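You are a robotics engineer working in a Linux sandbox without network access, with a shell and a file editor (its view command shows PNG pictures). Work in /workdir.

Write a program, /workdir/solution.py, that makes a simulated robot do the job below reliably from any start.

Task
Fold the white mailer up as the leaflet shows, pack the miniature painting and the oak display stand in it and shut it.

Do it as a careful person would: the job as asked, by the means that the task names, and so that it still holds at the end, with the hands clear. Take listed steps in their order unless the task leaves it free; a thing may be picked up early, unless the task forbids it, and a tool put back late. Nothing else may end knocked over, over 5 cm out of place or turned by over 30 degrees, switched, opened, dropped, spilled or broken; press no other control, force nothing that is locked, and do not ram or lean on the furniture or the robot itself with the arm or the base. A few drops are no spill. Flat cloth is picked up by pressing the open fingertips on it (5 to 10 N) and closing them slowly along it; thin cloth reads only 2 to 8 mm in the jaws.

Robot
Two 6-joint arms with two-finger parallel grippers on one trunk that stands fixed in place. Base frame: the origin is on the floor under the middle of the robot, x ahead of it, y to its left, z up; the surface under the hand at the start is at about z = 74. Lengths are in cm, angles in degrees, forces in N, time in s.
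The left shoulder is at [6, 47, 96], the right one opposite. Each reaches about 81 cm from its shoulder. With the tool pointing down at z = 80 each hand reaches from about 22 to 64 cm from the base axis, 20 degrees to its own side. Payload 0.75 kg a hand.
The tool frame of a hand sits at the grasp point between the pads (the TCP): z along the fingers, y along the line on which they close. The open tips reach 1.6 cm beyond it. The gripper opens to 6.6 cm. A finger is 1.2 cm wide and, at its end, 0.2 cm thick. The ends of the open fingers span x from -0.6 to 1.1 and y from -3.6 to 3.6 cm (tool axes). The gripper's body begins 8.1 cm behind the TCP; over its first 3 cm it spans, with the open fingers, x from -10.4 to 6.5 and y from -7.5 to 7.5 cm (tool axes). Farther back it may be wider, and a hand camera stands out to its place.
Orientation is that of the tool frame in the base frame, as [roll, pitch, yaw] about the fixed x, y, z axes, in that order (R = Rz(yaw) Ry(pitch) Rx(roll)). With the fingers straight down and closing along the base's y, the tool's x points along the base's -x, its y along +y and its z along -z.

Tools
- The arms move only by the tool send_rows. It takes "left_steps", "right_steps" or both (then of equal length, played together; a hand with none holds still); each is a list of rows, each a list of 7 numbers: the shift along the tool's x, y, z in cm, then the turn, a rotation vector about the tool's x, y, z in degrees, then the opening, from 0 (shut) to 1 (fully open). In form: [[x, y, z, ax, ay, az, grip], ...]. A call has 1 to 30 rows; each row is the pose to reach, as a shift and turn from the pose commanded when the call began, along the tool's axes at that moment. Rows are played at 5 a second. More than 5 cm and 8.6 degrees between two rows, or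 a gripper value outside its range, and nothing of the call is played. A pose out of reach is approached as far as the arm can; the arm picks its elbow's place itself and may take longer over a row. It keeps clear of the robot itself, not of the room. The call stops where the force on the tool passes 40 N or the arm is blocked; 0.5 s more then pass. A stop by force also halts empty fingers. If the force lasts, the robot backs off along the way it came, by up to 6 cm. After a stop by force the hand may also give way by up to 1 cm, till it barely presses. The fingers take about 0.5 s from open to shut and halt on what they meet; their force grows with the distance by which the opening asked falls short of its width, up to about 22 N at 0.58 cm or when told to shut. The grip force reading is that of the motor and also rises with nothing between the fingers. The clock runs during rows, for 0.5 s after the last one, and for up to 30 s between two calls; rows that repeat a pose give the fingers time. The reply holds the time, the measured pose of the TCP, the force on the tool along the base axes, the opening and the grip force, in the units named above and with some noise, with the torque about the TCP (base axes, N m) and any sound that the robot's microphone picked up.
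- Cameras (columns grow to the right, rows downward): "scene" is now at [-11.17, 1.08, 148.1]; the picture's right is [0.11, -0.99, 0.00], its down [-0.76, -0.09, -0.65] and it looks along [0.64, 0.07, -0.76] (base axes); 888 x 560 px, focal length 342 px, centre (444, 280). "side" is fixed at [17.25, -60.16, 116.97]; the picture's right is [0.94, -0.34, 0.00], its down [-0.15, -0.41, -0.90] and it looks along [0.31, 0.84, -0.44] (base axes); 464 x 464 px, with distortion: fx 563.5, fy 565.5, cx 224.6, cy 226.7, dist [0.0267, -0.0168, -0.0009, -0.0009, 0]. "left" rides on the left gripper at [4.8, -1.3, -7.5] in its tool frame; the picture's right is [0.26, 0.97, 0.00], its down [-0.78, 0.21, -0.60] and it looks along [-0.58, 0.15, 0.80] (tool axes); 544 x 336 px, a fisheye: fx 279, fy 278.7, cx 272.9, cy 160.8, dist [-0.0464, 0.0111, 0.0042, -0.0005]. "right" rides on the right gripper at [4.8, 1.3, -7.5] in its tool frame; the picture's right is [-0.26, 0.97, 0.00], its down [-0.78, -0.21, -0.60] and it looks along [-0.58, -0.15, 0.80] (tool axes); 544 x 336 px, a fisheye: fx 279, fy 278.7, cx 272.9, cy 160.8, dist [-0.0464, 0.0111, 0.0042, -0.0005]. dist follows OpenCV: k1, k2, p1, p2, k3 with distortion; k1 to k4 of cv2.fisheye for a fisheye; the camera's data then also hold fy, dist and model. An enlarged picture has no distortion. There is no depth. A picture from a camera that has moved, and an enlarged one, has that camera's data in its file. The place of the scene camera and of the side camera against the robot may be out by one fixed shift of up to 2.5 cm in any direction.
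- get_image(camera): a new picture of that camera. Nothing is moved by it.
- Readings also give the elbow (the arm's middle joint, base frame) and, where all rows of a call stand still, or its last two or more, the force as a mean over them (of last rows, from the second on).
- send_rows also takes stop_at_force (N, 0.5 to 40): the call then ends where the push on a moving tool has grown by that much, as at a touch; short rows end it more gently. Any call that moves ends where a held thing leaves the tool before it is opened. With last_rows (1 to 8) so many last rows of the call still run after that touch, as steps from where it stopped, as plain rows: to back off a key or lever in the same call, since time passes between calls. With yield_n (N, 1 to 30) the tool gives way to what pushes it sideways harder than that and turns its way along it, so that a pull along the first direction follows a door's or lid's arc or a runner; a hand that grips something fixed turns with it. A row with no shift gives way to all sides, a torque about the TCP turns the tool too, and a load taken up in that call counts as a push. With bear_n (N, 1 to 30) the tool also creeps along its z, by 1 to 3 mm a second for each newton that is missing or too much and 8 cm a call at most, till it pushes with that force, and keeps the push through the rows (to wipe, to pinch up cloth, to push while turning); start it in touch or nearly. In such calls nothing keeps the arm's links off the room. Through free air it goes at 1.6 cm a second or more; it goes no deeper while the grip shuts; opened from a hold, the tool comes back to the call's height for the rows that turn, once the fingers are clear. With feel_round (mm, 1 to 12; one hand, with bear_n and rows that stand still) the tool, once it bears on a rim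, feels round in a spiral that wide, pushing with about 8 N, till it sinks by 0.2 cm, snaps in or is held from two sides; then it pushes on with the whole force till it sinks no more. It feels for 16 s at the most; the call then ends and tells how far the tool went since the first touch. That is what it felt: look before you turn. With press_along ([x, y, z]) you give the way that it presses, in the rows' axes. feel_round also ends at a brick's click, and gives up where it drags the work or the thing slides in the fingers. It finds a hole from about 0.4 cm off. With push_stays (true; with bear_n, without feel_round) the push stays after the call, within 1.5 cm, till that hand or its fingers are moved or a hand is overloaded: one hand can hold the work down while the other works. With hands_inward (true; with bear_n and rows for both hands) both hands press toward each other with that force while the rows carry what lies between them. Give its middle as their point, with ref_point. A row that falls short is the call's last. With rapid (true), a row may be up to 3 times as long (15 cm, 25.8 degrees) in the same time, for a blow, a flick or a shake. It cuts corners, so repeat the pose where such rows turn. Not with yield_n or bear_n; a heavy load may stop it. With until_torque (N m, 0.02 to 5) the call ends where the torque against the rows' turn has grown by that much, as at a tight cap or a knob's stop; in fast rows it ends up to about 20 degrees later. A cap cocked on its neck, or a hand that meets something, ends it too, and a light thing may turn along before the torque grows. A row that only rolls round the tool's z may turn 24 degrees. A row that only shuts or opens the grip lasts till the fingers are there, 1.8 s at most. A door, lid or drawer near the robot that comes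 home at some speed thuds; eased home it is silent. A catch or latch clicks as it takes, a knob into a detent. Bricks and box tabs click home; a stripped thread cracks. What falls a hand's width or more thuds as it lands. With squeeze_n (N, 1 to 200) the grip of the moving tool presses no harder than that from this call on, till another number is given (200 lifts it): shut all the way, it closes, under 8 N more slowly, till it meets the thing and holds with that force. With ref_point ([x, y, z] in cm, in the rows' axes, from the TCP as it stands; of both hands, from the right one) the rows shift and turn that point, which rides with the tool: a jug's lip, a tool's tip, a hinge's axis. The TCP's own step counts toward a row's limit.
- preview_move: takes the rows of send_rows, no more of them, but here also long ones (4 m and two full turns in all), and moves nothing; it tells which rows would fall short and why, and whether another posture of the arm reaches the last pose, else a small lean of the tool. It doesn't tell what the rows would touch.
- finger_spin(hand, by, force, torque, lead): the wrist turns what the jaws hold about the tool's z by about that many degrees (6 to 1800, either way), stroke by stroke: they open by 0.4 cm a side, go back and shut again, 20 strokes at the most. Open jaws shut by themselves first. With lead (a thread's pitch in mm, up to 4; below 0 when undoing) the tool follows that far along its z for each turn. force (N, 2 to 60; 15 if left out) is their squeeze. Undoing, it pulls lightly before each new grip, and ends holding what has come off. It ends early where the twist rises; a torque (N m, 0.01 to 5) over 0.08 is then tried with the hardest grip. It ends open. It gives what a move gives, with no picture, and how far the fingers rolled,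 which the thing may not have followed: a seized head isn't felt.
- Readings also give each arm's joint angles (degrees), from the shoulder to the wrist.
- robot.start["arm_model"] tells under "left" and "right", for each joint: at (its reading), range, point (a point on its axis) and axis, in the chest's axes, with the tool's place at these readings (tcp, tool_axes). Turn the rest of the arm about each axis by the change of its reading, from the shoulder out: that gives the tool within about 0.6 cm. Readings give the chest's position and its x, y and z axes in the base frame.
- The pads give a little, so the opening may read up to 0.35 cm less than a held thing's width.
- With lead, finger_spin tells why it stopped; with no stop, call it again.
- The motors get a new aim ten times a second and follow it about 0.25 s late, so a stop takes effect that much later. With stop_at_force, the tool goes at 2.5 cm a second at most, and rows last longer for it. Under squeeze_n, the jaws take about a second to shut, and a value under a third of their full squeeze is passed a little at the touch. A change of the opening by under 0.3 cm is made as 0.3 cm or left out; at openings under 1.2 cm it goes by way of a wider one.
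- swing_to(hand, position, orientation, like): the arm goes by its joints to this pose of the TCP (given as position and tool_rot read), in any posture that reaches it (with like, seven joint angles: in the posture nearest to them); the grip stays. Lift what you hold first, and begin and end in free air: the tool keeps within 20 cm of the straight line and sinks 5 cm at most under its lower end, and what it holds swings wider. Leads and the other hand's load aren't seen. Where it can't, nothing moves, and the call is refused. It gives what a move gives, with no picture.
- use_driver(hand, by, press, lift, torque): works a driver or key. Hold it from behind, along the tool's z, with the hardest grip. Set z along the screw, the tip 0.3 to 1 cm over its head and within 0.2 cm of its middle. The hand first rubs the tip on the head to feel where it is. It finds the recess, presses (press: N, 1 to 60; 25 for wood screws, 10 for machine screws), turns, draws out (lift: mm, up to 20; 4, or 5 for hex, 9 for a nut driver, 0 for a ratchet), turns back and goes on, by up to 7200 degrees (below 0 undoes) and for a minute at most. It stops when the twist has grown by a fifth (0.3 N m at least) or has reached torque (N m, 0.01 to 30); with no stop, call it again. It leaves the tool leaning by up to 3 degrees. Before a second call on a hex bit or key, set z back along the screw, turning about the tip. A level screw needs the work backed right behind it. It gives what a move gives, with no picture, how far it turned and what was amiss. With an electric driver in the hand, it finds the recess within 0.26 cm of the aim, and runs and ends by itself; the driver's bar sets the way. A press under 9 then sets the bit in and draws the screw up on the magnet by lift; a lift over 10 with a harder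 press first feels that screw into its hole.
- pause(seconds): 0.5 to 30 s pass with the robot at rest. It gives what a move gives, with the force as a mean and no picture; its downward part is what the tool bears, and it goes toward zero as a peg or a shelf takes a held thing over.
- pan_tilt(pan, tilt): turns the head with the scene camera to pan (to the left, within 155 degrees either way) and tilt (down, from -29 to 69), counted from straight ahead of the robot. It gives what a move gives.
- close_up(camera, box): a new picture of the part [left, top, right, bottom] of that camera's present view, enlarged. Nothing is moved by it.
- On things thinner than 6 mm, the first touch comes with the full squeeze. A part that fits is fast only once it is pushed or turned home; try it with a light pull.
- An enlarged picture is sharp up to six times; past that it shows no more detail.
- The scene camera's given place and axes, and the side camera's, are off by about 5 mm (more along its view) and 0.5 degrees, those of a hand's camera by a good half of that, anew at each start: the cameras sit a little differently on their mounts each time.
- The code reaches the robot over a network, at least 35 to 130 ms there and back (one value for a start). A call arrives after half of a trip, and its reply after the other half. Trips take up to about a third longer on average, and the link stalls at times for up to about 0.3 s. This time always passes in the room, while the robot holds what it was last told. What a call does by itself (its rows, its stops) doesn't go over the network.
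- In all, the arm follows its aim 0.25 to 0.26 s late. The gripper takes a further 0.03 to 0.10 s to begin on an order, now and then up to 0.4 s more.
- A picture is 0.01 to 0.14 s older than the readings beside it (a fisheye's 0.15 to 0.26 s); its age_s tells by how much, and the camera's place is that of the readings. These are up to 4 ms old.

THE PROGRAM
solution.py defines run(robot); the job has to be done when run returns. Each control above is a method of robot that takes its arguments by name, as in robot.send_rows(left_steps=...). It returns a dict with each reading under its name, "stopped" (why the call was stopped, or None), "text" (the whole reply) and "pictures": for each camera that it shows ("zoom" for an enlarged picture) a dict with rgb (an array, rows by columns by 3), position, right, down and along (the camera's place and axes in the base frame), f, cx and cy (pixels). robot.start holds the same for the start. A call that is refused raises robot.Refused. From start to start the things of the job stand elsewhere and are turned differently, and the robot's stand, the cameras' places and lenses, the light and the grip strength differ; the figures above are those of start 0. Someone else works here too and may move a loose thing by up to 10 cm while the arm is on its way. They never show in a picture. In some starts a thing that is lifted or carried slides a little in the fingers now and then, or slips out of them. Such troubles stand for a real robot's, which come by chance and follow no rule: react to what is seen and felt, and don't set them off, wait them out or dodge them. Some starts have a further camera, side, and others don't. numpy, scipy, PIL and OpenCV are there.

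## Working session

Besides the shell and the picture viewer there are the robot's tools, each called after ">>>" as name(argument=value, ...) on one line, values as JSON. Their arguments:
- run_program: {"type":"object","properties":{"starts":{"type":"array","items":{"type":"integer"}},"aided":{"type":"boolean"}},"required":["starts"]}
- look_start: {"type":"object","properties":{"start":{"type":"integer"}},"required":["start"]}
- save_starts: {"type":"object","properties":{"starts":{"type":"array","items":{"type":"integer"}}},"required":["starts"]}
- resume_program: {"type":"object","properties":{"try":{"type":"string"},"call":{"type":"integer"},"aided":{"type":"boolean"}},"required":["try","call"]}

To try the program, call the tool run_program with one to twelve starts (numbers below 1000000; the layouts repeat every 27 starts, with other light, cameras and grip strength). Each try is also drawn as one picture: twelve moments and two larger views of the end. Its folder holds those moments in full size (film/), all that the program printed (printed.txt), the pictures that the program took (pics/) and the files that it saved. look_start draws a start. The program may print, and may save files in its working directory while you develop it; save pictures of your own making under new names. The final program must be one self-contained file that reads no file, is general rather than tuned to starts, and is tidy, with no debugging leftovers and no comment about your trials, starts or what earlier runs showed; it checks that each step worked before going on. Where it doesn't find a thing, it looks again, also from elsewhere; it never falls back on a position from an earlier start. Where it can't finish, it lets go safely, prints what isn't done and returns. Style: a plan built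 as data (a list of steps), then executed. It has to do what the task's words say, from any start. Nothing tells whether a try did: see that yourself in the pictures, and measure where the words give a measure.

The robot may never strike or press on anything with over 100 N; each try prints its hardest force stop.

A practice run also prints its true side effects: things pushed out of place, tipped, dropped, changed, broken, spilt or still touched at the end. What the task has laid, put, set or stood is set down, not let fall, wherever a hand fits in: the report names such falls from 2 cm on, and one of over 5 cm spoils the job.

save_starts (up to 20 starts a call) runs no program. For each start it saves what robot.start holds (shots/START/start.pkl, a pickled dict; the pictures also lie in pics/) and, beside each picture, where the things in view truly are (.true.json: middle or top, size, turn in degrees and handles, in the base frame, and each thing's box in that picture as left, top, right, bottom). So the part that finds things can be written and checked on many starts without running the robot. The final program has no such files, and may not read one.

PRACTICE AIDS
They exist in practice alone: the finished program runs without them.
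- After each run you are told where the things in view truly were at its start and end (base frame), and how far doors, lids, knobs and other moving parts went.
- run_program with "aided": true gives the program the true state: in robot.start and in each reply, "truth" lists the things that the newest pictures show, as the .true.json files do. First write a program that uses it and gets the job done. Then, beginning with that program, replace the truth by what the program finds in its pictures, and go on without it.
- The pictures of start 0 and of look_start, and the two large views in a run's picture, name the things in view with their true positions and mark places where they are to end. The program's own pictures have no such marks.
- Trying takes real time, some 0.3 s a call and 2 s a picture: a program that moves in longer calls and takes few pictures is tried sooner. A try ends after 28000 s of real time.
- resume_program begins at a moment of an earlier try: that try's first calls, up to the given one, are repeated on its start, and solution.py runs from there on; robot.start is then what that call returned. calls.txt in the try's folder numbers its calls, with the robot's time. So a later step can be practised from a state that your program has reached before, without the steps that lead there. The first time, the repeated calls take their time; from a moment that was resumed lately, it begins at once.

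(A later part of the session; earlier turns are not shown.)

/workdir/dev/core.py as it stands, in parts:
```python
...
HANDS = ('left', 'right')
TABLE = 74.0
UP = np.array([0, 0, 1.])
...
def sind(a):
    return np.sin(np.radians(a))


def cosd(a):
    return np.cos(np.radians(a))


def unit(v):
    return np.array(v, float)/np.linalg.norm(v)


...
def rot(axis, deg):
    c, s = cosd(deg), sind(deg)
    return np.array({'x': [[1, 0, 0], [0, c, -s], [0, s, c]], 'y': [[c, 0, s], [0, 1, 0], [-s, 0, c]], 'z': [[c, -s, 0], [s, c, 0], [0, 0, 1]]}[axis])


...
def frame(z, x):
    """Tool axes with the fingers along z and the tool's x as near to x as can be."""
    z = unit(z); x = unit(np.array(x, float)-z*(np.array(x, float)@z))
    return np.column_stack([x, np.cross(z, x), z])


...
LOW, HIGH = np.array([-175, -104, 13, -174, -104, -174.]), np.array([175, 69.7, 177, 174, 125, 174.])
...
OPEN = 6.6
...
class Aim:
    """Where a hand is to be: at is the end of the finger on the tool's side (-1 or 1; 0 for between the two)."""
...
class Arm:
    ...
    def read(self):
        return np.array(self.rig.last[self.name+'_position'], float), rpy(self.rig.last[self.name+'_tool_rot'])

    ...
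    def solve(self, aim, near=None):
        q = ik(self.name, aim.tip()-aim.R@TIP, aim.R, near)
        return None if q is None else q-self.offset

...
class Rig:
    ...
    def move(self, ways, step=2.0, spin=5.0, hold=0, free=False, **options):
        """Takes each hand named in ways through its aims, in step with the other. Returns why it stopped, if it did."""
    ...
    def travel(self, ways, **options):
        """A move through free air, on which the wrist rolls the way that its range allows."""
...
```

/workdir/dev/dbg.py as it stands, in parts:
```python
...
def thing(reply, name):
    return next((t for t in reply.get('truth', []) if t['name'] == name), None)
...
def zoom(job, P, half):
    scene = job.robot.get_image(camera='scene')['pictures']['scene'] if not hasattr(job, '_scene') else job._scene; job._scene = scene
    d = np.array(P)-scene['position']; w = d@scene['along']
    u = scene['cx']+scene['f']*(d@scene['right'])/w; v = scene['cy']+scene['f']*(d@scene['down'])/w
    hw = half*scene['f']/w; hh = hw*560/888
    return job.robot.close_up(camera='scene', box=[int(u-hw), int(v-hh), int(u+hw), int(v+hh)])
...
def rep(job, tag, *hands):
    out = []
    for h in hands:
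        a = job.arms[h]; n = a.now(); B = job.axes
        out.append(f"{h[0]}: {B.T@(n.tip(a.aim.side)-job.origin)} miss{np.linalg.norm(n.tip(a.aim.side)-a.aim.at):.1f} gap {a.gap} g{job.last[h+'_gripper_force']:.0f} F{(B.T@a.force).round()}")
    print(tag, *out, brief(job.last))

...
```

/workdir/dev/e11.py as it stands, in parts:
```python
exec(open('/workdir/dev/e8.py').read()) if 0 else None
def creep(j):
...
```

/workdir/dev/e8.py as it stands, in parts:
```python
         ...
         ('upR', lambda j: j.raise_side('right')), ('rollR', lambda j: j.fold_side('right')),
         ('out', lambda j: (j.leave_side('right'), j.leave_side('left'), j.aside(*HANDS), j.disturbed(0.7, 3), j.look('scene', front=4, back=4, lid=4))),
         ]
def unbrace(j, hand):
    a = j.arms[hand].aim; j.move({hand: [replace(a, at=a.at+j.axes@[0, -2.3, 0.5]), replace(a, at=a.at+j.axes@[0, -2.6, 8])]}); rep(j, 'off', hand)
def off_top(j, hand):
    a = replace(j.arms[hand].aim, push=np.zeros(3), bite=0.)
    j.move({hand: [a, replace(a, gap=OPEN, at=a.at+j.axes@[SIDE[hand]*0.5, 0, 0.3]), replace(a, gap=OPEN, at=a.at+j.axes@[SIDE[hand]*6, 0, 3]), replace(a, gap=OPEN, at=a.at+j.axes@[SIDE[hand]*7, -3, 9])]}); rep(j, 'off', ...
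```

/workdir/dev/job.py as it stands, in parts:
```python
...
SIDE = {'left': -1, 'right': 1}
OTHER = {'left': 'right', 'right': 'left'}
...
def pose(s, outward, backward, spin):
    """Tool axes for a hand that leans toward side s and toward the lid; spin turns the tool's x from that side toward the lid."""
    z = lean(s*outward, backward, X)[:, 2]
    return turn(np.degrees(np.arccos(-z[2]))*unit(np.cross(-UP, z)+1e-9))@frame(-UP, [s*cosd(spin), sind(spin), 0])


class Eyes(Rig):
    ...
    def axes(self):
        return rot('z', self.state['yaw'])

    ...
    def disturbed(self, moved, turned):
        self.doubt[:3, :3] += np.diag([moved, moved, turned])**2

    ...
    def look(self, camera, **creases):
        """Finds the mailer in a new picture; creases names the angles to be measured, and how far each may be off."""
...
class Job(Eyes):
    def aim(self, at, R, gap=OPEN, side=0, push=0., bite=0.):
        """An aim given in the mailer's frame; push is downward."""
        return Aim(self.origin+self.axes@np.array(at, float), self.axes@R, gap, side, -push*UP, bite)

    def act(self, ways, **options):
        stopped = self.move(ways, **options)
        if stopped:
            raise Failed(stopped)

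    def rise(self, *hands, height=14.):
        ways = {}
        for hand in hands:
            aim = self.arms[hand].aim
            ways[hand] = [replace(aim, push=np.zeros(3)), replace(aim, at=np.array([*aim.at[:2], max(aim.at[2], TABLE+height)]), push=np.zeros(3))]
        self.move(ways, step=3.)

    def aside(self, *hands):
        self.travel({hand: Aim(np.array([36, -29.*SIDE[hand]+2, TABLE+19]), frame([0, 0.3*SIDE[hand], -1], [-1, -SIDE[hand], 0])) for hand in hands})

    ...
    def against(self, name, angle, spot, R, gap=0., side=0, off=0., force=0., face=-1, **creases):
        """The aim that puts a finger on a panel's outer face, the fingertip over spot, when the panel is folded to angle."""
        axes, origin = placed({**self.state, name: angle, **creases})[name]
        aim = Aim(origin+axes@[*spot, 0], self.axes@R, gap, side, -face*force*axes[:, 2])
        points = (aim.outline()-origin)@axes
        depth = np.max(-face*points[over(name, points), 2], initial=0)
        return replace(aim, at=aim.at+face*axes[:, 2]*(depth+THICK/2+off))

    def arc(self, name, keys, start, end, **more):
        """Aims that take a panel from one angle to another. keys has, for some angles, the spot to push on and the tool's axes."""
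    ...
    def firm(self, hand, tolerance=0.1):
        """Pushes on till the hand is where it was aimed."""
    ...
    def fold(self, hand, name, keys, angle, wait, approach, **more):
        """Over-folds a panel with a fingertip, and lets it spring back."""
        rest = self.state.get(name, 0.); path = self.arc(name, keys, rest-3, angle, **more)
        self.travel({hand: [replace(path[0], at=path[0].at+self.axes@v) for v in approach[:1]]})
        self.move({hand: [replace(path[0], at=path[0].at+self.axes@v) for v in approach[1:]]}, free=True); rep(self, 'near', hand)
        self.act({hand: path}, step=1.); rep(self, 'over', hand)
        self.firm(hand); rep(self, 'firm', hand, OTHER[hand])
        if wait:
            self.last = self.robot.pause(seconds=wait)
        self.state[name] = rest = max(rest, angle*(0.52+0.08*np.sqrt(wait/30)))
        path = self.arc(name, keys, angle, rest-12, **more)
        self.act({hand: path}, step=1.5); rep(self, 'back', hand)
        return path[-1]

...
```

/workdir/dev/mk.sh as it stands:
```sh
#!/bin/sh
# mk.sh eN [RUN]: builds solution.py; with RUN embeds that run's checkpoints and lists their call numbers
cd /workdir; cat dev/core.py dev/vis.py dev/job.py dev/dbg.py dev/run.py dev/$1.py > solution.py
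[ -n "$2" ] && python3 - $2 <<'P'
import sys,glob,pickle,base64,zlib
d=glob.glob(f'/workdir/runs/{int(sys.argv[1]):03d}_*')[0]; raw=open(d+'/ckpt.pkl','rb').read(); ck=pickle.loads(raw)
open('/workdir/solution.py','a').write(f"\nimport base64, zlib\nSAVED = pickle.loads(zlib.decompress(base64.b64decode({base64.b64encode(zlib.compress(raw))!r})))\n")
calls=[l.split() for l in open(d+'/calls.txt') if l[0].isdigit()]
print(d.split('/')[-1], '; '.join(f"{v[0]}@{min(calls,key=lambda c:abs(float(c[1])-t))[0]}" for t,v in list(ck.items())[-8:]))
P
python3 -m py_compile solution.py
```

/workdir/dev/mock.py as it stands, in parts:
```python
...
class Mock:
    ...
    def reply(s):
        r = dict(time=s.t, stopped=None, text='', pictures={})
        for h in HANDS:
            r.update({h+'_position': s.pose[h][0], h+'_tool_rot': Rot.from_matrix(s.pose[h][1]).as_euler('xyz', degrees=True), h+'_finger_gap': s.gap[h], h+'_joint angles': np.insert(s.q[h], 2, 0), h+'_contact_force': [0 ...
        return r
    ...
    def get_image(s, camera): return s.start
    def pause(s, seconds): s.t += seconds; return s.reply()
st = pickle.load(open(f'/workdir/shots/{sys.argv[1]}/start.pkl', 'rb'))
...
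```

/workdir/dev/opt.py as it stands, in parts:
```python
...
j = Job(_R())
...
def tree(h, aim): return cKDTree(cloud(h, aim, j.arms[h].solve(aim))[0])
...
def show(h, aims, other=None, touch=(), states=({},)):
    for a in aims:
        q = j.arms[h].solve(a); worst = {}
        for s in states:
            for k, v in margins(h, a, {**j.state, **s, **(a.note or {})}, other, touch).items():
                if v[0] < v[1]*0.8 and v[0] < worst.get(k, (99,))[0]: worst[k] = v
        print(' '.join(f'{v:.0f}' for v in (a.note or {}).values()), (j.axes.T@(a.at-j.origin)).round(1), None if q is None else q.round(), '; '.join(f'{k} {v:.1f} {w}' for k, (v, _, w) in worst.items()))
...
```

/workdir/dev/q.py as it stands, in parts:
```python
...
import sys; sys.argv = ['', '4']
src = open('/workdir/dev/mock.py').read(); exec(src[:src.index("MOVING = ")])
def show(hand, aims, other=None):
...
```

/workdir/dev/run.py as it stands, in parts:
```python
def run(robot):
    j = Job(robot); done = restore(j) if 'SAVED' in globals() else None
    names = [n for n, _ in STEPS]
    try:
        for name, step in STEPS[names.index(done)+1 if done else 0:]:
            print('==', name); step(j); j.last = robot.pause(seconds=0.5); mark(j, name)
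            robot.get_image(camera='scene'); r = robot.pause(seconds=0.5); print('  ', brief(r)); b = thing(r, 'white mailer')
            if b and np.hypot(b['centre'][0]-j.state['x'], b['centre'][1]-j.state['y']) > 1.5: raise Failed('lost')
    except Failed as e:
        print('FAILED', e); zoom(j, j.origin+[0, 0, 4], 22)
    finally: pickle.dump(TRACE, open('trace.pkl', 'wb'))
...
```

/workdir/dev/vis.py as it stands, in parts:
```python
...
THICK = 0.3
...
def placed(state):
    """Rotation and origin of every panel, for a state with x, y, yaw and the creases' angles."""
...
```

```bash
cd /workdir; cat >> dev/job.py <<'E'

    def box_grip(self, hand, gap, z=3.6, **more):
        s = SIDE[hand]
        return self.aim([s*8.97, -2.4, z], pose(s, 0, -20, 90), gap, **more)

    def hold_box(self, hand):
        """Holds the folded box by a side wall."""
        self.travel({hand: self.box_grip(hand, 3.5, 10)}); self.move({hand: self.box_grip(hand, 3.5)}, free=True)
        self.act({hand: self.box_grip(hand, 1., bite=1.5)}, squeeze_n=22, hold=3); self.act({hand: self.box_grip(hand, 1., bite=1.5, push=8)}); rep(self, 'holds', hand)

    def free_box(self, hand):
        self.move({hand: [self.box_grip(hand, 1., bite=1.5), self.box_grip(hand, 3.5)]}, hold=2); self.move({hand: self.box_grip(hand, 3.5, 10)}); self.aside(hand)

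    def tuck_grip(self, hand, angle, gap, out=0., **more):
        s = SIDE[hand]; axes, origin = placed({**self.state, 'tuck': angle})['tuck']; R = axes@frame([-s*cosd(10), -sind(10), 0], -Y)
        return Aim(origin+axes@[s*5.6, 25.6, 0]-out*R[:, 2], R, gap, note=dict(tuck=angle), **more)

    def fold_tuck(self, hand, angle=105):
        def swing(a, b):
            return [self.tuck_grip(hand, t, THICK, bite=1.5) for t in np.linspace(a, b, 12)]
        self.travel({hand: self.tuck_grip(hand, 0, 4., 6)}); self.move({hand: self.tuck_grip(hand, 0, 4.)}, free=True); rep(self, 'in', hand)
        self.act({hand: self.tuck_grip(hand, 0, THICK, bite=1.5)}, squeeze_n=22, hold=3); rep(self, 'pinch', hand)
        self.act({hand: swing(0, angle/2)}); rep(self, 'half', hand)
        self.act({hand: swing(angle/2, angle)}); rep(self, 'over', hand); self.state['tuck'] = rest = 0.5*angle
        self.act({hand: swing(angle, rest)}); rep(self, 'back', hand)
        self.move({hand: [self.tuck_grip(hand, rest, 3.), self.tuck_grip(hand, rest, 3.), self.tuck_grip(hand, rest, 3., 7)]}); rep(self, 'out', hand)

    def wing_keys(self, hand, tools=((60, 15, 0), (60, -10, 0), (58, -35, 0))):
        s = SIDE[hand]
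        return [(a, (s*12., 17.7), pose(s, *tool)) for a, tool in zip((0, 80, 160), tools)]

    def fold_wing(self, hand, angle=158):
        s = SIDE[hand]
        last = self.fold(hand, f'{hand} wing', self.wing_keys(hand), angle, 12, [(s*6, 2, 3), (0, 1.5, 0)])
        self.move({hand: replace(last, at=last.at+self.axes@[s*6, 0, 2])})

    def cup(self, hand, lid, tuck, x=0., slant=55., reach=3., back=2.5):
        """One finger on the lid and the other on the tuck flap, with the crease between them."""
        s = SIDE[hand]; shape = dict(lid=lid, tuck=tuck); panels = placed({**self.state, **shape}); spots = dict(lid=(s*x, 22.5-back), tuck=(s*x, 22.5+reach))
        ends = {name: panels[name][1]+panels[name][0]@[*spot, 0] for name, spot in spots.items()}
        for _ in range(3):
            across = unit((ends['tuck']-ends['lid'])@self.axes*[0, 1, 1]); inward = np.cross(X, across)
            R = frame(cosd(slant)*inward-s*sind(slant)*X, s*X); side = int(np.sign(R[:, 1]@across))
            aims = {name: self.against(name, shape[name], spots[name], R, side=k*side, **{other: shape[other]}) for name, other, k in (('lid', 'tuck', -1), ('tuck', 'lid', 1))}
            ends = {name: aim.at for name, aim in aims.items()}
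        return replace(aims['lid'], gap=np.linalg.norm(ends['tuck']-ends['lid']), note=shape)
E
cat > tmp/t10.py <<'E'
exec(open('/workdir/dev/opt.py').read())
j.state=dict(x=36.5,y=4.5,yaw=-86,front=90,back=90,**{f'{h} {k}':90 for h in HANDS for k in ('front ear','back ear','outer','top','inner')})
for h in HANDS:
    s=SIDE[h]; print('holder',h); t=tuple(f'{h} {k}' for k in ('front ear','back ear','outer','top','inner'))
    show(h,[j.box_grip(h,3.5),j.box_grip(h,3.5,10)],touch=t,states=({},{'tuck':105},{'tuck':55,f'{h} wing':100}))
    o=OTHER[h]; T=tree(h,j.box_grip(h,1.))
    print('tuck',o); show(o,[j.tuck_grip(o,0,4,6)]+[j.tuck_grip(o,a,.3) for a in (0,35,70,105)],T,touch=('tuck',))
    j.state['tuck']=55
    print('wing',o); show(o,j.arc(f'{o} wing',j.wing_keys(o),0,160)[::4],T,touch=(f'{o} wing',))
    j.state['tuck']=0
j.state.update({'left wing':95,'right wing':95})
for h in HANDS:
    print('cup',h); aims=[j.cup(h,*v) for v in ((0,50),(15,75),(30,95),(45,108),(58,111),(66,108),(71,105))]; show(h,aims,touch=('lid','tuck')); print([round(a.gap,1) for a in aims])
E
python3 tmp/t10.py
```

```text
holder left
 [-9.  -2.4  3.6] [ 60.  28. 110. -30.  38. -93.] left wing 1.1 cam
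 [-9.  -2.4 10. ] [  60.   19.  108.  -25.   47. -100.] 
tuck right
0 [11.5  5.7 21.1] [  27.   30.  101.   97.   66. -130.] 
0 [ 5.6  5.7 20.1] [  33.   35.   94.  101.   61. -129.] 
35 [ 5.6  3.9 19.5] [  36.   32.  103.  113.   58. -175.] limit -0.8 j5
70 [ 5.6  2.7 18.1] [ 38.  34. 109. 126.  63. 139.] 
105 [ 5.6  2.7 16.2] [ 38.  41. 108. 131.  71.  98.] 
wing right
0 [12.   6.4 12.2] [  28.   39.   89.   73.   61. -111.] 
24 [11.8  4.5 12.2] [  29.   34.   97.   78.   56. -118.] 
47 [11.1  3.1 12.2] [  32.   31.  103.   84.   50. -125.] 
71 [ 9.8  2.2 12.2] [  35.   30.  107.   92.   45. -132.] 
95 [ 8.3  1.8 12.2] [  39.   29.  109.   99.   39. -138.] 
119 [ 6.7  2.1 12.2] [  42.   29.  109.  107.   33. -146.] 
142 [ 5.4  3.1 12.2] [  45.   29.  107.  115.   28. -154.] 
holder right
 [ 9.  -2.4  3.6] [  63.   38.   90.  -25.   45. -104.] right wing 1.1 cam
 [ 9.  -2.4 10. ] [  63.   31.   88.  -22.   53. -109.] 
tuck left
0 [-11.5   5.7  21.1] [  16.   20.  120.   99.   70. -140.] 
0 [-5.6  5.7 20.1] [  24.   24.  115.  105.   64. -140.] 
35 [-5.6  3.9 19.5] [ 27.  22. 123. 118.  63. 175.] limit -1.3 j5
70 [-5.6  2.7 18.1] [ 30.  26. 128. 129.  69. 130.] 
105 [-5.6  2.7 16.2] [ 30.  34. 127. 133.  79.  89.] 
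wing left
0 [-12.    6.4  12.2] [  17.   28.  110.   77.   60. -123.] 
24 [-11.8   4.5  12.2] [  19.   24.  118.   84.   56. -130.] 
47 [-11.1   3.1  12.2] [  22.   22.  123.   91.   51. -137.] 
71 [-9.8  2.2 12.2] [  26.   20.  126.  100.   47. -145.] 
95 [-8.3  1.8 12.2] [  30.   19.  128.  109.   42. -152.] 
119 [-6.7  2.1 12.2] [  35.   19.  128.  120.   37. -161.] 
142 [-5.4  3.1 12.2] [  38.   20.  126.  131.   33. -170.] limit 3.8 j5
cup left
0 50 [ 0.   6.2 14.5] [ 28.  46.  75.  77.  82. -54.] 
15 75 [ 0.   3.9 14.3] [ 33.  33.  94.  74.  62. -79.] lid 1.1 cam
30 95 [-0.   1.8 13.6] [  39.   24.  109.   84.   41. -109.] lid 0.9 rail; tuck 1.1 rail; left wing 1.2 cam
45 108 [-0.  -0.1 12.3] [  46.   22.  120.  119.   28. -157.] lid 0.7 rail; tuck 1.0 rail; left wing 1.0 rail
58 111 [ 0.  -1.3 10.8] [ 52.  24. 126. 154.  32. 160.] lid 0.6 rail; tuck 1.0 rail; left wing 1.0 rail
66 108 [-0.  -1.9  9.8] [ 54.  27. 128. 166.  37. 146.] limit 8.0 j3; lid 0.7 rail; tuck 1.0 rail; left wing 1.0 rail
71 105 [ 0.  -2.2  9.2] [ 56.  29. 129. 171.  41. 140.] limit 3.1 j3; front/f 0.1 finger; lid 0.7 rail; tuck 1.0 rail; left wing 1.1 rail
[np.float64(5.4), np.float64(5.0), np.float64(4.4), np.float64(3.9), np.float64(3.8), np.float64(3.9), np.float64(4.0)]
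cup right
0 50 [ 0.   6.2 14.5] [ 36.  67.  34.  75.  87. -33.] stretch 1.2 ; limit 2.9 j1
15 75 [ 0.   3.9 14.3] [ 40.  47.  67.  68.  67. -65.] lid 1.1 cam
30 95 [-0.   1.8 13.6] [ 46.  36.  87.  72.  44. -94.] lid 0.9 rail; tuck 1.1 rail; right wing 1.2 cam
45 108 [ 0.  -0.1 12.3] [  52.   32.  101.   98.   27. -136.] lid 0.7 rail; tuck 1.0 rail; right wing 1.0 rail
58 111 [ 0.  -1.3 10.8] [ 56.  33. 108. 137.  25. 176.] limit -1.6 j5; lid 0.6 rail; tuck 1.0 rail; right wing 1.0 rail
66 108 [-0.  -1.9  9.8] [ 58.  34. 110. 153.  28. 156.] lid 0.7 rail; tuck 1.0 rail; right wing 1.0 rail
71 105 [ 0.  -2.2  9.2] [ 59.  36. 111. 160.  31. 148.] front/f 0.1 finger; lid 0.7 rail; tuck 1.0 rail; right wing 1.1 rail
[np.float64(5.4), np.float64(5.0), np.float64(4.4), np.float64(3.9), np.float64(3.8), np.float64(3.9), np.float64(4.0)]
```

```bash
cd /workdir; sed -i 's/R = axes@frame(\[-s\*cosd(10), -sind(10), 0\], -Y)/R = axes@frame([-s*cosd(10), -sind(10), 0], Y)/; s/R = frame(cosd(slant)\*inward-s\*sind(slant)\*X, s\*X)/R = frame(cosd(slant)*inward-s*sind(slant)*X, -s*X)/; s/tools=((60, 15, 0), (60, -10, 0), (58, -35, 0))/tools=((60, 15, 180), (60, -10, 180), (58, -25, 180))/' dev/job.py
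cat > tmp/t10.py <<'E'
exec(open('/workdir/dev/opt.py').read())
j.state=dict(x=36.5,y=4.5,yaw=-86,front=90,back=90,**{f'{h} {k}':90 for h in HANDS for k in ('front ear','back ear','outer','top','inner')})
for h in HANDS:
    s=SIDE[h]; print('holder',h); t=tuple(f'{h} {k}' for k in ('front ear','back ear','outer','top','inner'))
    o=OTHER[h]; T=tree(h,j.box_grip(h,1.))
    print('tuck',o); show(o,[j.tuck_grip(o,0,4,6)]+[j.tuck_grip(o,a,.3) for a in (0,35,70,105)],T,touch=('tuck',))
    j.state['tuck']=55
    for tools in (((60, 15, 180), (60, -10, 180), (58, -25, 180)),((62, 20, 90), (62, -10, 90), (62, -30, 90))):
        print('wing',o); show(o,j.arc(f'{o} wing',j.wing_keys(o,tools),0,160)[::5]+j.arc(f'{o} wing',j.wing_keys(o,tools),0,160)[-1:],T,touch=(f'{o} wing',))
    j.state['tuck']=0
j.state.update({'left wing':95,'right wing':95})
for h in HANDS:
  for kw in (dict(slant=50,x=1.),dict(slant=45,x=0.,back=3.,reach=2.8)):
    print('cup',h); aims=[j.cup(h,*v,**kw) for v in ((12,80),(30,98),(45,108),(58,111),(66,108),(71,105))]; show(h,aims,touch=('lid','tuck')); print([float(round(a.gap,1)) for a in aims])
E
python3 tmp/t10.py
```

```text
holder left
tuck right
0 [11.5  5.7 21.1] [ 26.  31. 101.  98.  67.  48.] 
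0 [ 5.6  5.7 20.1] [ 33.  36.  94. 102.  61.  50.] 
35 [ 5.6  3.9 19.5] [ 36.  33. 103. 113.  58.   5.] 
70 [ 5.6  2.7 18.1] [ 38.  35. 108. 125.  63. -40.] 
105 [ 5.6  2.7 16.2] [ 38.  41. 107. 130.  71. -81.] 
wing right
0 [12.   6.3 12.2] [27. 39. 90. 73. 61. 68.] 
30 [11.7  4.1 12.2] [ 30.  34. 100.  80.  54.  59.] 
59 [10.5  2.6 12.2] [ 33.  31. 106.  89.  48.  50.] 
89 [ 8.7  1.8 12.2] [ 37.  30. 108.  97.  42.  43.] 
119 [ 6.7  2.1 12.2] [ 40.  30. 107. 101.  37.  40.] 
148 [ 5.1  3.4 12.2] [ 43.  32. 104. 104.  32.  38.] 
160 [ 4.7  4.1 12.2] [ 43.  32. 103. 105.  30.  37.] 
wing right
0 [12.   6.5 12.2] [ 27.  40.  88.  74.  64. 159.] 
30 [11.8  4.3 12.2] [ 29.  35.  99.  81.  57. 149.] 
59 [10.5  2.6 12.2] [ 33.  31. 106.  90.  50. 139.] 
89 [ 8.5  1.8 12.2] [ 37.  30. 109. 100.  44. 130.] 
119 [ 6.7  2.1 12.2] [ 41.  30. 109. 108.  39. 124.] 
148 [ 5.2  3.2 12.2] [ 43.  32. 107. 114.  35. 118.] 
160 [ 4.8  3.8 12.2] [ 43.  32. 106. 117.  34. 115.] 
holder right
tuck left
0 [-11.5   5.7  21.1] [ 15.  21. 120.  99.  70.  39.] 
0 [-5.6  5.7 20.1] [ 24.  25. 115. 106.  65.  39.] 
35 [-5.6  3.9 19.5] [ 27.  23. 122. 117.  63.  -5.] 
70 [-5.6  2.7 18.1] [ 29.  27. 127. 128.  69. -50.] 
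105 [-5.6  2.7 16.2] [ 29.  34. 126. 132.  79. -90.] 
wing left
0 [-12.    6.3  12.2] [ 17.  29. 111.  78.  60.  56.] 
30 [-11.7   4.1  12.2] [ 19.  24. 120.  86.  55.  47.] 
59 [-10.5   2.6  12.2] [ 23.  21. 125.  96.  49.  37.] 
89 [-8.7  1.8 12.2] [ 28.  20. 127. 106.  44.  29.] 
119 [-6.7  2.1 12.2] [ 33.  20. 126. 113.  39.  25.] 
148 [-5.1  3.4 12.2] [ 35.  22. 124. 119.  35.  21.] 
160 [-4.7  4.1 12.2] [ 36.  22. 122. 120.  34.  19.] 
wing left
0 [-12.    6.5  12.2] [ 16.  30. 109.  78.  64. 147.] 
30 [-11.8   4.3  12.2] [ 19.  25. 119.  86.  57. 137.] 
59 [-10.5   2.6  12.2] [ 23.  22. 125.  97.  52. 126.] 
89 [-8.5  1.8 12.2] [ 29.  21. 128. 109.  46. 117.] 
119 [-6.7  2.1 12.2] [ 33.  21. 128. 118.  42. 110.] 
148 [-5.2  3.2 12.2] [ 36.  22. 126. 126.  39. 103.] 
160 [-4.8  3.8 12.2] [ 36.  23. 125. 129.  39. 100.] 
cup left
12 80 [-1.   4.3 14.4] [ 32.  33.  92.  67.  65. 106.] 
30 98 [-1.   1.8 13.6] [ 39.  22. 110.  76.  39.  77.] 
45 108 [-1.  -0.1 12.3] [ 46.  20. 121. 112.  23.  30.] 
58 111 [-1.  -1.3 10.8] [ 52.  22. 127. 158.  26. -23.] 
66 108 [-1.  -1.9  9.8] [ 55.  25. 129. 172.  32. -39.] limit 1.9 j3
71 105 [-1.  -2.2  9.1] [ 56.  27. 130. 177.  37. -45.] limit -3.3 j3; front/f 0.1 finger
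[4.8, 4.2, 3.9, 3.8, 3.9, 4.0]
cup left
12 80 [ 0.   4.4 13.9] [ 32.  38.  82.  62.  71. 115.] 
30 98 [ 0.   2.  13.1] [ 39.  26. 102.  63.  44.  95.] 
45 108 [-0.   0.3 11.9] [ 46.  21. 114.  79.  23.  68.] 
58 111 [ 0.  -0.9 10.6] [ 52.  22. 121. 135.  15.   6.] 
66 108 [-0.  -1.5  9.6] [ 55.  23. 124. 166.  19. -27.] limit 7.8 j3
71 105 [-0.  -1.7  9. ] [ 57.  25. 125. 177.  23. -39.] limit -3.0 j3
[5.0, 4.4, 4.0, 3.9, 4.0, 4.1]
cup right
12 80 [ 1.   4.3 14.4] [ 40.  48.  64.  62.  71. 118.] 
30 98 [ 1.   1.8 13.6] [46. 34. 88. 65. 43. 91.] 
45 108 [ 1.  -0.1 12.3] [ 52.  30. 102.  88.  23.  54.] 
58 111 [ 1.  -1.3 10.8] [ 56.  31. 109. 138.  19.  -5.] 
66 108 [ 1.  -1.9  9.8] [ 58.  32. 112. 159.  24. -29.] 
71 105 [ 1.  -2.2  9.1] [ 59.  34. 113. 167.  27. -38.] limit 7.3 j3; front/f 0.1 finger
[4.8, 4.2, 3.9, 3.8, 3.9, 4.0]
cup right
12 80 [ 0.   4.4 13.9] [ 40.  55.  49.  58.  79. 129.] 
30 98 [ 0.   2.  13.1] [ 46.  39.  78.  54.  51. 106.] 
45 108 [-0.   0.3 11.9] [52. 32. 93. 61. 28. 86.] 
58 111 [ 0.  -0.9 10.6] [ 57.  31. 102.  94.  13.  46.] q4 13.1 
66 108 [-0.  -1.5  9.6] [ 59.  32. 105. 137.  12.  -1.] q4 11.6 
71 105 [-0.  -1.7  9. ] [ 60.  33. 107. 159.  14. -24.] q4 13.9 
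[5.0, 4.4, 4.0, 3.9, 4.0, 4.1]
```

```bash
cd /workdir; cat > tmp/t10.py <<'E'
exec(open('/workdir/dev/opt.py').read())
j.state=dict(x=36.5,y=4.5,yaw=-88,front=90,back=90,**{f'{h} {k}':90 for h in HANDS for k in ('front ear','back ear','outer','top','inner')})
j.state.update({'left wing':95,'right wing':95})
for h in HANDS:
  for kw in (dict(slant=58,x=1.5,back=3.,reach=2.8),dict(slant=64,x=3.,back=3.,reach=2.8)):
    print('cup',h); aims=[j.cup(h,*v,**kw) for v in ((12,80),(30,98),(45,108),(58,111),(66,108),(71,105))]; show(h,aims,touch=('lid','tuck')); print([float(round(a.gap,1)) for a in aims])
    o=OTHER[h]; s=SIDE[o]
    for R in (pose(s,45,0,90),pose(s,45,0,-90)):
      for a in aims[::2]:
        j.state.update(a.note); show(o,[j.aim([s*9.05,1.5,6.25],R,0)],tree(h,a),touch=(f'{o} top',f'{o} outer',f'{o} inner',f'{o} back ear',f'{o} front ear'))
E
python3 tmp/t10.py
```

```text
cup left
12 80 [-1.5  4.5 13.9] [29. 35. 95. 76. 68. 99.] 
30 98 [-1.5  2.1 13.2] [ 35.  26. 110.  86.  49.  68.] 
45 108 [-1.5  0.3 12. ] [ 40.  24. 121. 108.  38.  33.] 
58 111 [-1.5 -0.9 10.6] [ 45.  25. 127. 134.  38.  -1.] 
66 108 [-1.5 -1.4  9.7] [ 47.  27. 129. 146.  41. -17.] 
71 105 [-1.5 -1.7  9. ] [ 48.  29. 130. 151.  44. -25.] front/f 0.2 finger
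[5.1, 4.5, 4.1, 3.9, 4.1, 4.2]
 [9.  1.5 6.2] [ 40.  34. 102.  73.  36. 158.] 
 [9.  1.5 6.2] [ 40.  34. 102.  73.  36. 158.] 
 [9.  1.5 6.2] [ 40.  34. 102.  73.  36. 158.] 
 [9.  1.5 6.2] [ 39.  35. 101.  72.  36. -21.] 
 [9.  1.5 6.2] [ 39.  35. 101.  72.  36. -21.] 
 [9.  1.5 6.2] [ 39.  35. 101.  72.  36. -21.] 
cup left
12 80 [-3.   4.5 13.9] [ 27.  33. 101.  84.  68.  91.] 
30 98 [-3.   2.1 13.2] [ 32.  27. 115.  95.  53.  57.] 
45 108 [-3.   0.3 12. ] [ 37.  25. 124. 114.  47.  24.] 
58 111 [-3.  -0.9 10.6] [ 40.  27. 129. 132.  48.  -4.] 
66 108 [-3.  -1.4  9.7] [ 42.  30. 131. 140.  51. -17.] 
71 105 [-3.  -1.7  9.1] [ 43.  31. 132. 145.  54. -24.] front/f 0.1 finger
[5.1, 4.5, 4.1, 4.0, 4.1, 4.2]
 [9.  1.5 6.2] [ 40.  34. 102.  73.  36. 158.] 
 [9.  1.5 6.2] [ 40.  34. 102.  73.  36. 158.] 
 [9.  1.5 6.2] [ 40.  34. 102.  73.  36. 158.] 
 [9.  1.5 6.2] [ 39.  35. 101.  72.  36. -21.] 
 [9.  1.5 6.2] [ 39.  35. 101.  72.  36. -21.] 
 [9.  1.5 6.2] [ 39.  35. 101.  72.  36. -21.] 
cup right
12 80 [ 1.5  4.5 13.9] [ 38.  45.  74.  74.  67. 111.] 
30 98 [ 1.5  2.1 13.2] [43. 36. 92. 80. 46. 81.] 
45 108 [ 1.5  0.3 12. ] [ 48.  32. 103. 100.  33.  46.] 
58 111 [ 1.5 -0.9 10.6] [ 52.  33. 109. 128.  30.   9.] 
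66 108 [ 1.5 -1.4  9.7] [ 54.  34. 112. 142.  32.  -9.] 
71 105 [ 1.5 -1.7  9. ] [ 55.  35. 113. 149.  34. -18.] front/f 0.2 finger
[5.1, 4.5, 4.1, 3.9, 4.1, 4.2]
 [-9.   1.5  6.2] [ 31.  26. 119.  81.  37. 143.] 
 [-9.   1.5  6.2] [ 31.  26. 119.  81.  37. 143.] 
 [-9.   1.5  6.2] [ 31.  26. 119.  81.  37. 143.] 
 [-9.   1.5  6.2] [ 30.  27. 118.  80.  38. -36.] 
 [-9.   1.5  6.2] [ 30.  27. 118.  80.  38. -36.] 
 [-9.   1.5  6.2] [ 30.  27. 118.  80.  38. -36.] 
cup right
12 80 [ 3.   4.5 13.9] [ 36.  43.  83.  83.  65. 102.] 
30 98 [ 3.   2.1 13.2] [41. 35. 98. 92. 49. 68.] 
45 108 [ 3.   0.3 12. ] [ 45.  33. 107. 110.  41.  34.] 
58 111 [ 3.  -0.9 10.6] [ 49.  34. 113. 130.  40.   4.] 
66 108 [ 3.  -1.4  9.7] [ 50.  36. 115. 139.  42. -10.] 
71 105 [ 3.  -1.7  9.1] [ 51.  37. 115. 144.  44. -17.] front/f 0.1 finger
[5.1, 4.5, 4.1, 4.0, 4.1, 4.2]
 [-9.   1.5  6.2] [ 31.  26. 119.  81.  37. 143.] 
 [-9.   1.5  6.2] [ 31.  26. 119.  81.  37. 143.] 
 [-9.   1.5  6.2] [ 31.  26. 119.  81.  37. 143.] 
 [-9.   1.5  6.2] [ 30.  27. 118.  80.  38. -36.] 
 [-9.   1.5  6.2] [ 30.  27. 118.  80.  38. -36.] 
 [-9.   1.5  6.2] [ 30.  27. 118.  80.  38. -36.] 
```

```bash
cd /workdir; python3 - <<'E'
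s=open('dev/job.py').read()
s=s.replace("def cup(self, hand, lid, tuck, x=0., slant=55., reach=3., back=2.5):","def cup(self, hand, lid, tuck, x=1.5, slant=58., reach=2.8, back=3.):")
s=s.replace("self.state[name] = rest = max(rest, angle*(0.52+0.08*np.sqrt(wait/30)))","self.state[name] = rest = max(rest, 0.73*(angle-25))")
s+='''
    def press_side(self, hand):
        s = SIDE[hand]; R = pose(s, 45, 0, -90)
        self.travel({hand: self.aim([s*11, 1.5, 10], R, 0)}); self.move({hand: self.aim([s*9.1, 1.5, 7], R, 0)}, free=True)
        self.act({hand: [self.aim([s*9.1, 1.5, 6.3], R, 0), self.aim([s*9.1, 1.5, 6.3], R, 0, push=12)]}, step=0.5); rep(self, 'on side', hand)

    def shut(self, hand, steep=111):
        s = SIDE[hand]; path = [self.cup(hand, lid, np.interp(lid, [12, 30, 45, 58, 66, 71], [80, 98, steep-3, steep, steep-3, steep-6])) for lid in (12, 21, 30, 38, 45, 52, 58, 63, 67, 71)]
        self.travel({hand: replace(path[0], at=path[0].at+self.axes@[s*3, 5, 5])})
        for part in (path[:1], path[1:3], path[3:5], path[5:7], path[7:8], path[8:]):
            self.act({hand: part}, step=1.); rep(self, 'cup', hand)
        last = path[-1]; R = frame([-s*0.75, 0.2, -1], last.R[:, 0]*[1, 1, 0]@self.axes)
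        self.act({hand: replace(last, gap=OPEN)}); rep(self, 'open', hand)
        R = pose(s, 50, -8, 180)
        for lid in (78, 85, 92):
            self.act({hand: self.against('lid', lid, (s*1.5, 19.5), R, OPEN, last.side, force=2.)}, step=0.7); rep(self, 'press', hand)
        self.firm(hand); rep(self, 'firm', hand)
        self.last = self.robot.pause(seconds=12); self.state.update(lid=90, tuck=90)
        self.rise(hand); rep(self, 'off', hand)

    def pack(self, hand, centre, yaw, width, place):
        arm = self.arms[hand]; s = SIDE[hand]; R = pose(s, 0, -15, 90)
        ways = [rot('z', yaw+turned-90)@R for turned in (0, 180)]
        def room(R):
            q = arm.solve(Aim(centre+0.55*UP, R))
            return -99 if q is None else np.minimum(q-LOW, HIGH-q).min()
        take = max(ways, key=room)
        self.travel({hand: Aim(centre+8*UP, take)}); self.move({hand: Aim(centre+2.5*UP, take)}, free=True); self.act({hand: Aim(centre+0.55*UP, take)}, step=0.7)
        self.act({hand: Aim(centre+0.55*UP, take, width, bite=1.)}, squeeze_n=14, hold=3); rep(self, 'taken', hand)
        self.rise(hand, height=10)
        def at(y, z, gap=width, bite=1.):
            return self.aim([place[0], y, z], R, gap, bite=bite)
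        self.travel({hand: [at(place[1]-3, 10)]}); self.move({hand: at(place[1], 7.5)}, step=1., free=True); rep(self, 'over', hand)
        self.act({hand: at(place[1], 0.85)}, step=0.7); rep(self, 'set', hand)
        self.act({hand: at(place[1], 0.85, width+0.6, 0.)}, hold=2); self.act({hand: at(place[1], 4, width+0.6, 0.)}, step=1.); self.move({hand: at(place[1]-2, 12, width+0.6, 0.)}); self.aside(hand)
'''
open('dev/job.py','w').write(s)
s=open('dev/e8.py').read()
s=s.replace("""j.look('scene', front=4, back=4, lid=4))),
         ]""","""j.look('scene', front=4, back=4, lid=4))),
         ('packL', lambda j: pack(j, 'left', 'miniature painting', 5., (-2.6, 0.45))), ('packR', lambda j: pack(j, 'right', 'oak display stand', 4.2, (3.2, 0.8))),
         ('tuck', lambda j: (j.hold_box('left'), j.fold_tuck('right'))),
         ('wingR', lambda j: (j.fold_wing('right'), j.free_box('left'), j.aside('right'), j.disturbed(0.5, 2), j.look('scene', lid=8, tuck=10, **{'right wing': 12}))),
         ('wingL', lambda j: (j.hold_box('right'), j.fold_wing('left'), j.free_box('right'), j.aside('left'), j.disturbed(0.5, 2), j.look('scene', lid=8, tuck=10, **{'left wing': 12}))),
         ('shut', lambda j: (j.press_side('right'), j.shut('left'), j.rise('right'), j.aside(*HANDS), zoom(j, j.origin+[0, 0, 4], 18))),
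         ]
def pack(j, hand, name, width, place):
    j.robot.get_image(camera='scene'); t = thing(j.robot.pause(seconds=0.5), name)
    j.pack(hand, np.array([*t['centre'][:2], TABLE]), t['yaw'], width, place); j.disturbed(0.5, 2); j.look('scene', lid=4)
    r = j.robot.pause(seconds=0.5); t = thing(r, name); b = thing(r, 'white mailer')
    if t and b: print('in box', rot('z', -b['yaw'])@(np.array(t['centre'])-b['centre']), t['yaw']-b['yaw'], t['tilt'])""")
open('dev/e8.py','w').write(s)
s=open('dev/dbg.py').read()
s+='''
class Ears:
    """Prints what every call heard."""
    def __init__(self, robot): self._r = robot
    def __getattr__(self, k):
        v = getattr(self._r, k)
        if not callable(v) or isinstance(v, type) or k == 'send_rows': return v
        def call(*a, **kw):
            r = v(*a, **kw)
            for l in r.get('text', '').split('\\n'):
                if 'heard' in l: print('  !', k, l)
            return r
        return call
'''
open('dev/dbg.py','w').write(s)
s=open('dev/run.py').read()
s=s.replace("    j = Job(robot); done","    robot = Ears(robot); j = Job(robot); done")
open('dev/run.py','w').write(s)
s=open('dev/mock.py').read()
s=s.replace("def pause(s, seconds): s.t += seconds; return s.reply()","def pause(s, seconds): s.t += seconds; return {**s.reply(), 'truth': s.start['truth']}")
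open('dev/mock.py','w').write(s)
E
sh dev/mk.sh e8 52; time python3 dev/mock.py 4 packL
```

```text
052_start4 square@227; brace@237; upL@247; rollL@257; letgo@262; upR@272; rollR@283; out@292
in box [-23.62 -18.02   0.8 ] 91.0 0
packL t=649: 
in box [16.97 21.72  0.7 ] 96.0 0
packR t=673: r right_wing fcard -0.1 finger@18,7,4; r lid card -0.1 rail@18,7,1; r tuck card -0.1 rail@14,5,10; r right_wing card -0.1 rail@18,7,2
tuck t=698: l left_front_ear fcard -0.1 finger@-9,-2,4; l left_outer fcard -0.0 finger@-9,-2,4; l left_top fcard -0.1 finger@-9,-2,4; l left_inner fcard -0.0 finger@-9,-2,4; r tuck fcard 0.0 finger@6,3,18
wingR t=737: l left_front_ear fcard -0.1 finger@-9,-2,4; l left_outer fcard -0.0 finger@-9,-2,4; l left_top fcard -0.1 finger@-9,-2,4; l left_inner fcard -0.0 finger@-9,-2,4
wingL t=784: r right_front_ear fcard -0.1 finger@9,-2,4; r right_outer fcard -0.0 finger@9,-2,4; r right_top fcard -0.1 finger@9,-2,4; r right_inner fcard -0.0 finger@9,-2,4; r right_wing card 0.8 cam@9,-2,4
shut t=827: l left_wing card 0.1 rail@-1,-6,8
real	0m4.656s
user	0m4.807s
sys	0m0.040s
```

>>> resume_program(try="052_start4", call=292, aided=true)

```text
start 4: the program ran to its end; ended at 924 s after 84 calls; force stops 0; side effects: none; picture: runs/053_start4/film.png
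truly, at the start (base frame, cm): white mailer middle [36.2, 12.9, 74.1], turned -126.0 degrees; miniature painting middle [35.5, 42.6, 74.9], turned -35.0 degrees; white mailer inside top [36.5, 12.7, 74.3], turned -126.0 degrees; oak display stand middle [43.8, -13.6, 74.8], turned -30.0 degrees; white mailer right wall top middle [27.1, 0.2, 74.1], turned to 0.0 degrees (shut 90.0, open 0.0); white mailer right outer wall middle [29.0, 2.9, 74.1], turned to -0.0 degrees (shut 90.0, open 0.0); white mailer right inner wall middle [25.2, -2.4, 74.1], turned to 0.0 degrees (shut 90.0, open 0.0); white mailer right back ear middle [36.4, -1.4, 74.1], turned to 0.0 degrees (shut 90.0, open 0.0); white mailer right front ear middle [22.6, 8.5, 74.1], turned to -0.0 degrees (shut 90.0, open 0.0); white mailer right lid wing middle [44.1, -5.5, 74.1], turned to 0.0 degrees (shut 90.0, open 0.0); white mailer back wall middle [43.2, 7.9, 74.1], turned to -0.0 degrees (shut 90.0, open 0.0); white mailer front wall middle [29.2, 17.9, 74.1], turned to 0.0 degrees (shut 90.0, open 0.0); white mailer lid middle [50.1, 3.0, 74.1], turned to -0.0 degrees (shut 90.0, open 0.0); white mailer left front ear middle [36.0, 27.2, 74.1], turned to -0.0 degrees (shut 90.0, open 0.0); white mailer left inner wall middle [47.2, 28.2, 74.1], turned to 0.0 degrees (shut 90.0, open 0.0); white mailer left wall top middle [45.3, 25.6, 74.1], turned to 0.0 degrees (shut 90.0, open 0.0)
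truly, at the end (base frame, cm): white mailer middle [34.9, 6.1, 74.1], turned -79.0 degrees; miniature painting middle [34.7, 9.0, 75.2], turned -170.0 degrees; white mailer inside top [35.3, 6.1, 74.3], turned -79.0 degrees; oak display stand middle [36.2, 2.9, 75.1], turned 8.0 degrees; white mailer left lid wing middle [36.8, 16.8, 85.4], turned to 18.7 degrees (shut 90.0, open 0.0); white mailer left wall top middle [33.2, 14.9, 80.1], turned to 82.0 degrees (shut 90.0, open 0.0); white mailer left back ear middle [36.3, 15.5, 76.9], turned to 89.5 degrees (shut 90.0, open 0.0); white mailer left outer wall middle [33.2, 15.2, 77.1], turned to 89.6 degrees (shut 90.0, open 0.0); white mailer left inner wall middle [33.3, 14.5, 77.2], turned to 97.2 degrees (shut 90.0, open 0.0); white mailer tuck flap middle [36.3, 6.3, 92.2], turned to 48.3 degrees (shut 90.0, open 0.0); white mailer left front ear middle [30.1, 14.3, 77.0], turned to 89.5 degrees (shut 90.0, open 0.0); white mailer lid middle [39.4, 6.9, 85.5], turned to 8.6 degrees (shut 90.0, open 0.0); white mailer right lid wing middle [41.0, -3.3, 85.5], turned to 7.6 degrees (shut 90.0, open 0.0); white mailer right wall top middle [36.5, -2.8, 80.1], turned to 81.4 degrees (shut 90.0, open 0.0); paint rag middle [53.6, -49.8, 92.3], its own corners [[53.4, -51.4, 91.4], [46.8, -59.9, 91.1], [40.6, -44.0, 91.6], [64.3, -41.1, 91.3]], 49% lying open; white mailer right outer wall middle [36.6, -3.1, 77.1], turned to 89.6 degrees (shut 90.0, open 0.0)
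truly, parts that move: white mailer right wall top turns from 90 (shut) to 0 (open) degrees: 0 at the start, 0 to 98 on the way, 81.4 at the end; white mailer right outer wall turns from 90 (shut) to 0 (open) degrees: -0 at the start, -0 to 90.4 on the way, 89.6 at the end; white mailer right inner wall turns from 90 (shut) to 0 (open) degrees: 0 at the start, 0 to 109.2 on the way, 97.9 at the end; white mailer right back ear turns from 90 (shut) to 0 (open) degrees: 0 at the start, 0 to 93.6 on the way, 89.5 at the end; white mailer right front ear turns from 90 (shut) to 0 (open) degrees: -0 at the start, -0 to 90.1 on the way, 89.5 at the end; white mailer right lid wing turns from 90 (shut) to 0 (open) degrees: 0 at the start, 0 to 16.4 on the way, 7.6 at the end; white mailer back wall turns from 90 (shut) to 0 (open) degrees: -0 at the start, -0 to 91.2 on the way, 91.1 at the end; white mailer front wall turns from 90 (shut) to 0 (open) degrees: 0 at the start, 0 to 90.5 on the way, 90.2 at the end
=14 Lout=90 Ltop=80 Rtop=80 b=90 f=90 lid=5 tuck=98
back r: [ 5.32  3.05 18.94] miss0.4 gap 0.2 g26 F[ 1. -3. -3.] box 36.8,5.5,-82 LbE=90 LfE=90 Lin=100 LlidW=14 Lout=90 Ltop=80 Rtop=80 b=90 f=90 lid=3 tuck=48
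out r: [12.32  2.25 19.77] miss0.2 gap 3.0 g0 F[-7. 13. -9.] box 36.8,5.5,-82 LbE=90 LfE=90 Lin=100 LlidW=14 Lout=90 Ltop=80 Rtop=80 b=90 f=90 lid=1 tuck=48
   box 36.8,5.5,-82 LbE=90 LfE=90 Lin=100 LlidW=14 Lout=90 Ltop=80 Rtop=80 b=90 f=90 lid=1 tuck=48
== wingR
near r: [12.07  8.05 12.23] miss0.2 gap 0.0 g20 F[  7. -17.   5.] box 36.8,5.5,-82 LbE=90 LfE=90 Lin=100 LlidW=14 Lout=90 Ltop=80 RbE=90 Rout=90 Rtop=80 b=90 f=90
over r: [ 5.28  4.82 12.74] miss1.1 gap 0.0 g20 F[ 11. -11.   5.] box 36.1,5.1,-86 LbE=90 LfE=90 Lin=100 LlidW=14 Lout=90 Ltop=80 RbE=90 RlidW=14 Rtop=81 f=90 lid=19 tuck=48
firm r: [ 5.28  4.82 12.74] miss1.1 gap 0.0 g20 F[ 11. -11.   5.] l: [-8.92 -2.2   3.6 ] miss0.2 gap 0.9 g21 F[-2. -2. 11.] box 36.1,5.1,-86 LbE=90 LfE=90 Lin=100 LlidW=14 Lout=90 Ltop=80 RbE=90 RlidW=14 Rtop=81 f=90 lid=19 tuck=48
back r: [ 8.84  1.97 12.46] miss0.2 gap 0.0 g20 F[  6. -12.   5.] box 35.6,4.9,-89 LbE=90 LfE=90 Lin=100 LlidW=14 Lout=90 Ltop=80 RbE=90 Rin=98 RlidW=16 Rtop=81 f=90 lid=15
look scene [ 0.49 -0.29  0.    0.    0.    1.43] [ 36.37   5.62 -83.99] lid=-1~1 tuck=52~10 right wing=94~2 42/217
   box 36.0,5.1,-86 LbE=90 LfE=90 Lin=100 LlidW=14 Lout=90 Ltop=80 RlidW=8 Rout=90 Rtop=81 lid=8 tuck=48
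== wingL
holds r: [ 8.9  -2.16  3.72] miss0.3 gap 0.87 g19 F[14. -9. 14.] box 35.7,5.8,-84 Lin=100 LlidW=14 RbE=90 RfE=90 Rin=99 RlidW=8 Rout=90 Rtop=82 b=91 f=90 lid=8 tuck=48
near l: [-12.02   7.27  12.32] miss0.2 gap 0.0 g15 F[-6. -9.  5.] box 35.7,5.8,-84 LbE=90 LlidW=14 Lout=90 Ltop=80 RbE=90 RfE=90 Rin=99 RlidW=8 Rout=90 Rtop=82 b=91 f=90
over l: [-5.02  4.71 12.44] miss0.7 gap 0.0 g15 F[-9. -5.  5.] box 35.2,6.0,-81 LbE=90 LlidW=19 Ltop=82 RbE=90 RfE=90 Rin=99 RlidW=8 Rout=90 Rtop=82 f=90 lid=18 tuck=48
firm l: [-5.02  4.71 12.44] miss0.7 gap 0.0 g15 F[-9. -5.  5.] r: [ 8.79 -2.2   3.68] miss0.3 gap 0.87 g19 F[10. -6. 13.] box 35.2,6.0,-81 LbE=90 LlidW=19 Ltop=82 RbE=90 RfE=90 Rin=99 RlidW=8 Rout=90 Rtop=82 f=90 lid=18 tuck=48
back l: [-8.92  2.26 12.38] miss0.3 gap 0.0 g15 F[1. 0. 2.] box 34.9,6.1,-79 LbE=90 Lin=97 LlidW=22 Ltop=82 RbE=90 RfE=90 Rin=99 RlidW=8 Rout=90 Rtop=82 f=90 lid=14
look scene [-0.07 -0.05  0.    0.   -0.   -0.86] [ 36.43   5.69 -83.19] lid=-1~1 tuck=53~10 left wing=97~12 10/174
FAILED the mailer is not where it was
```

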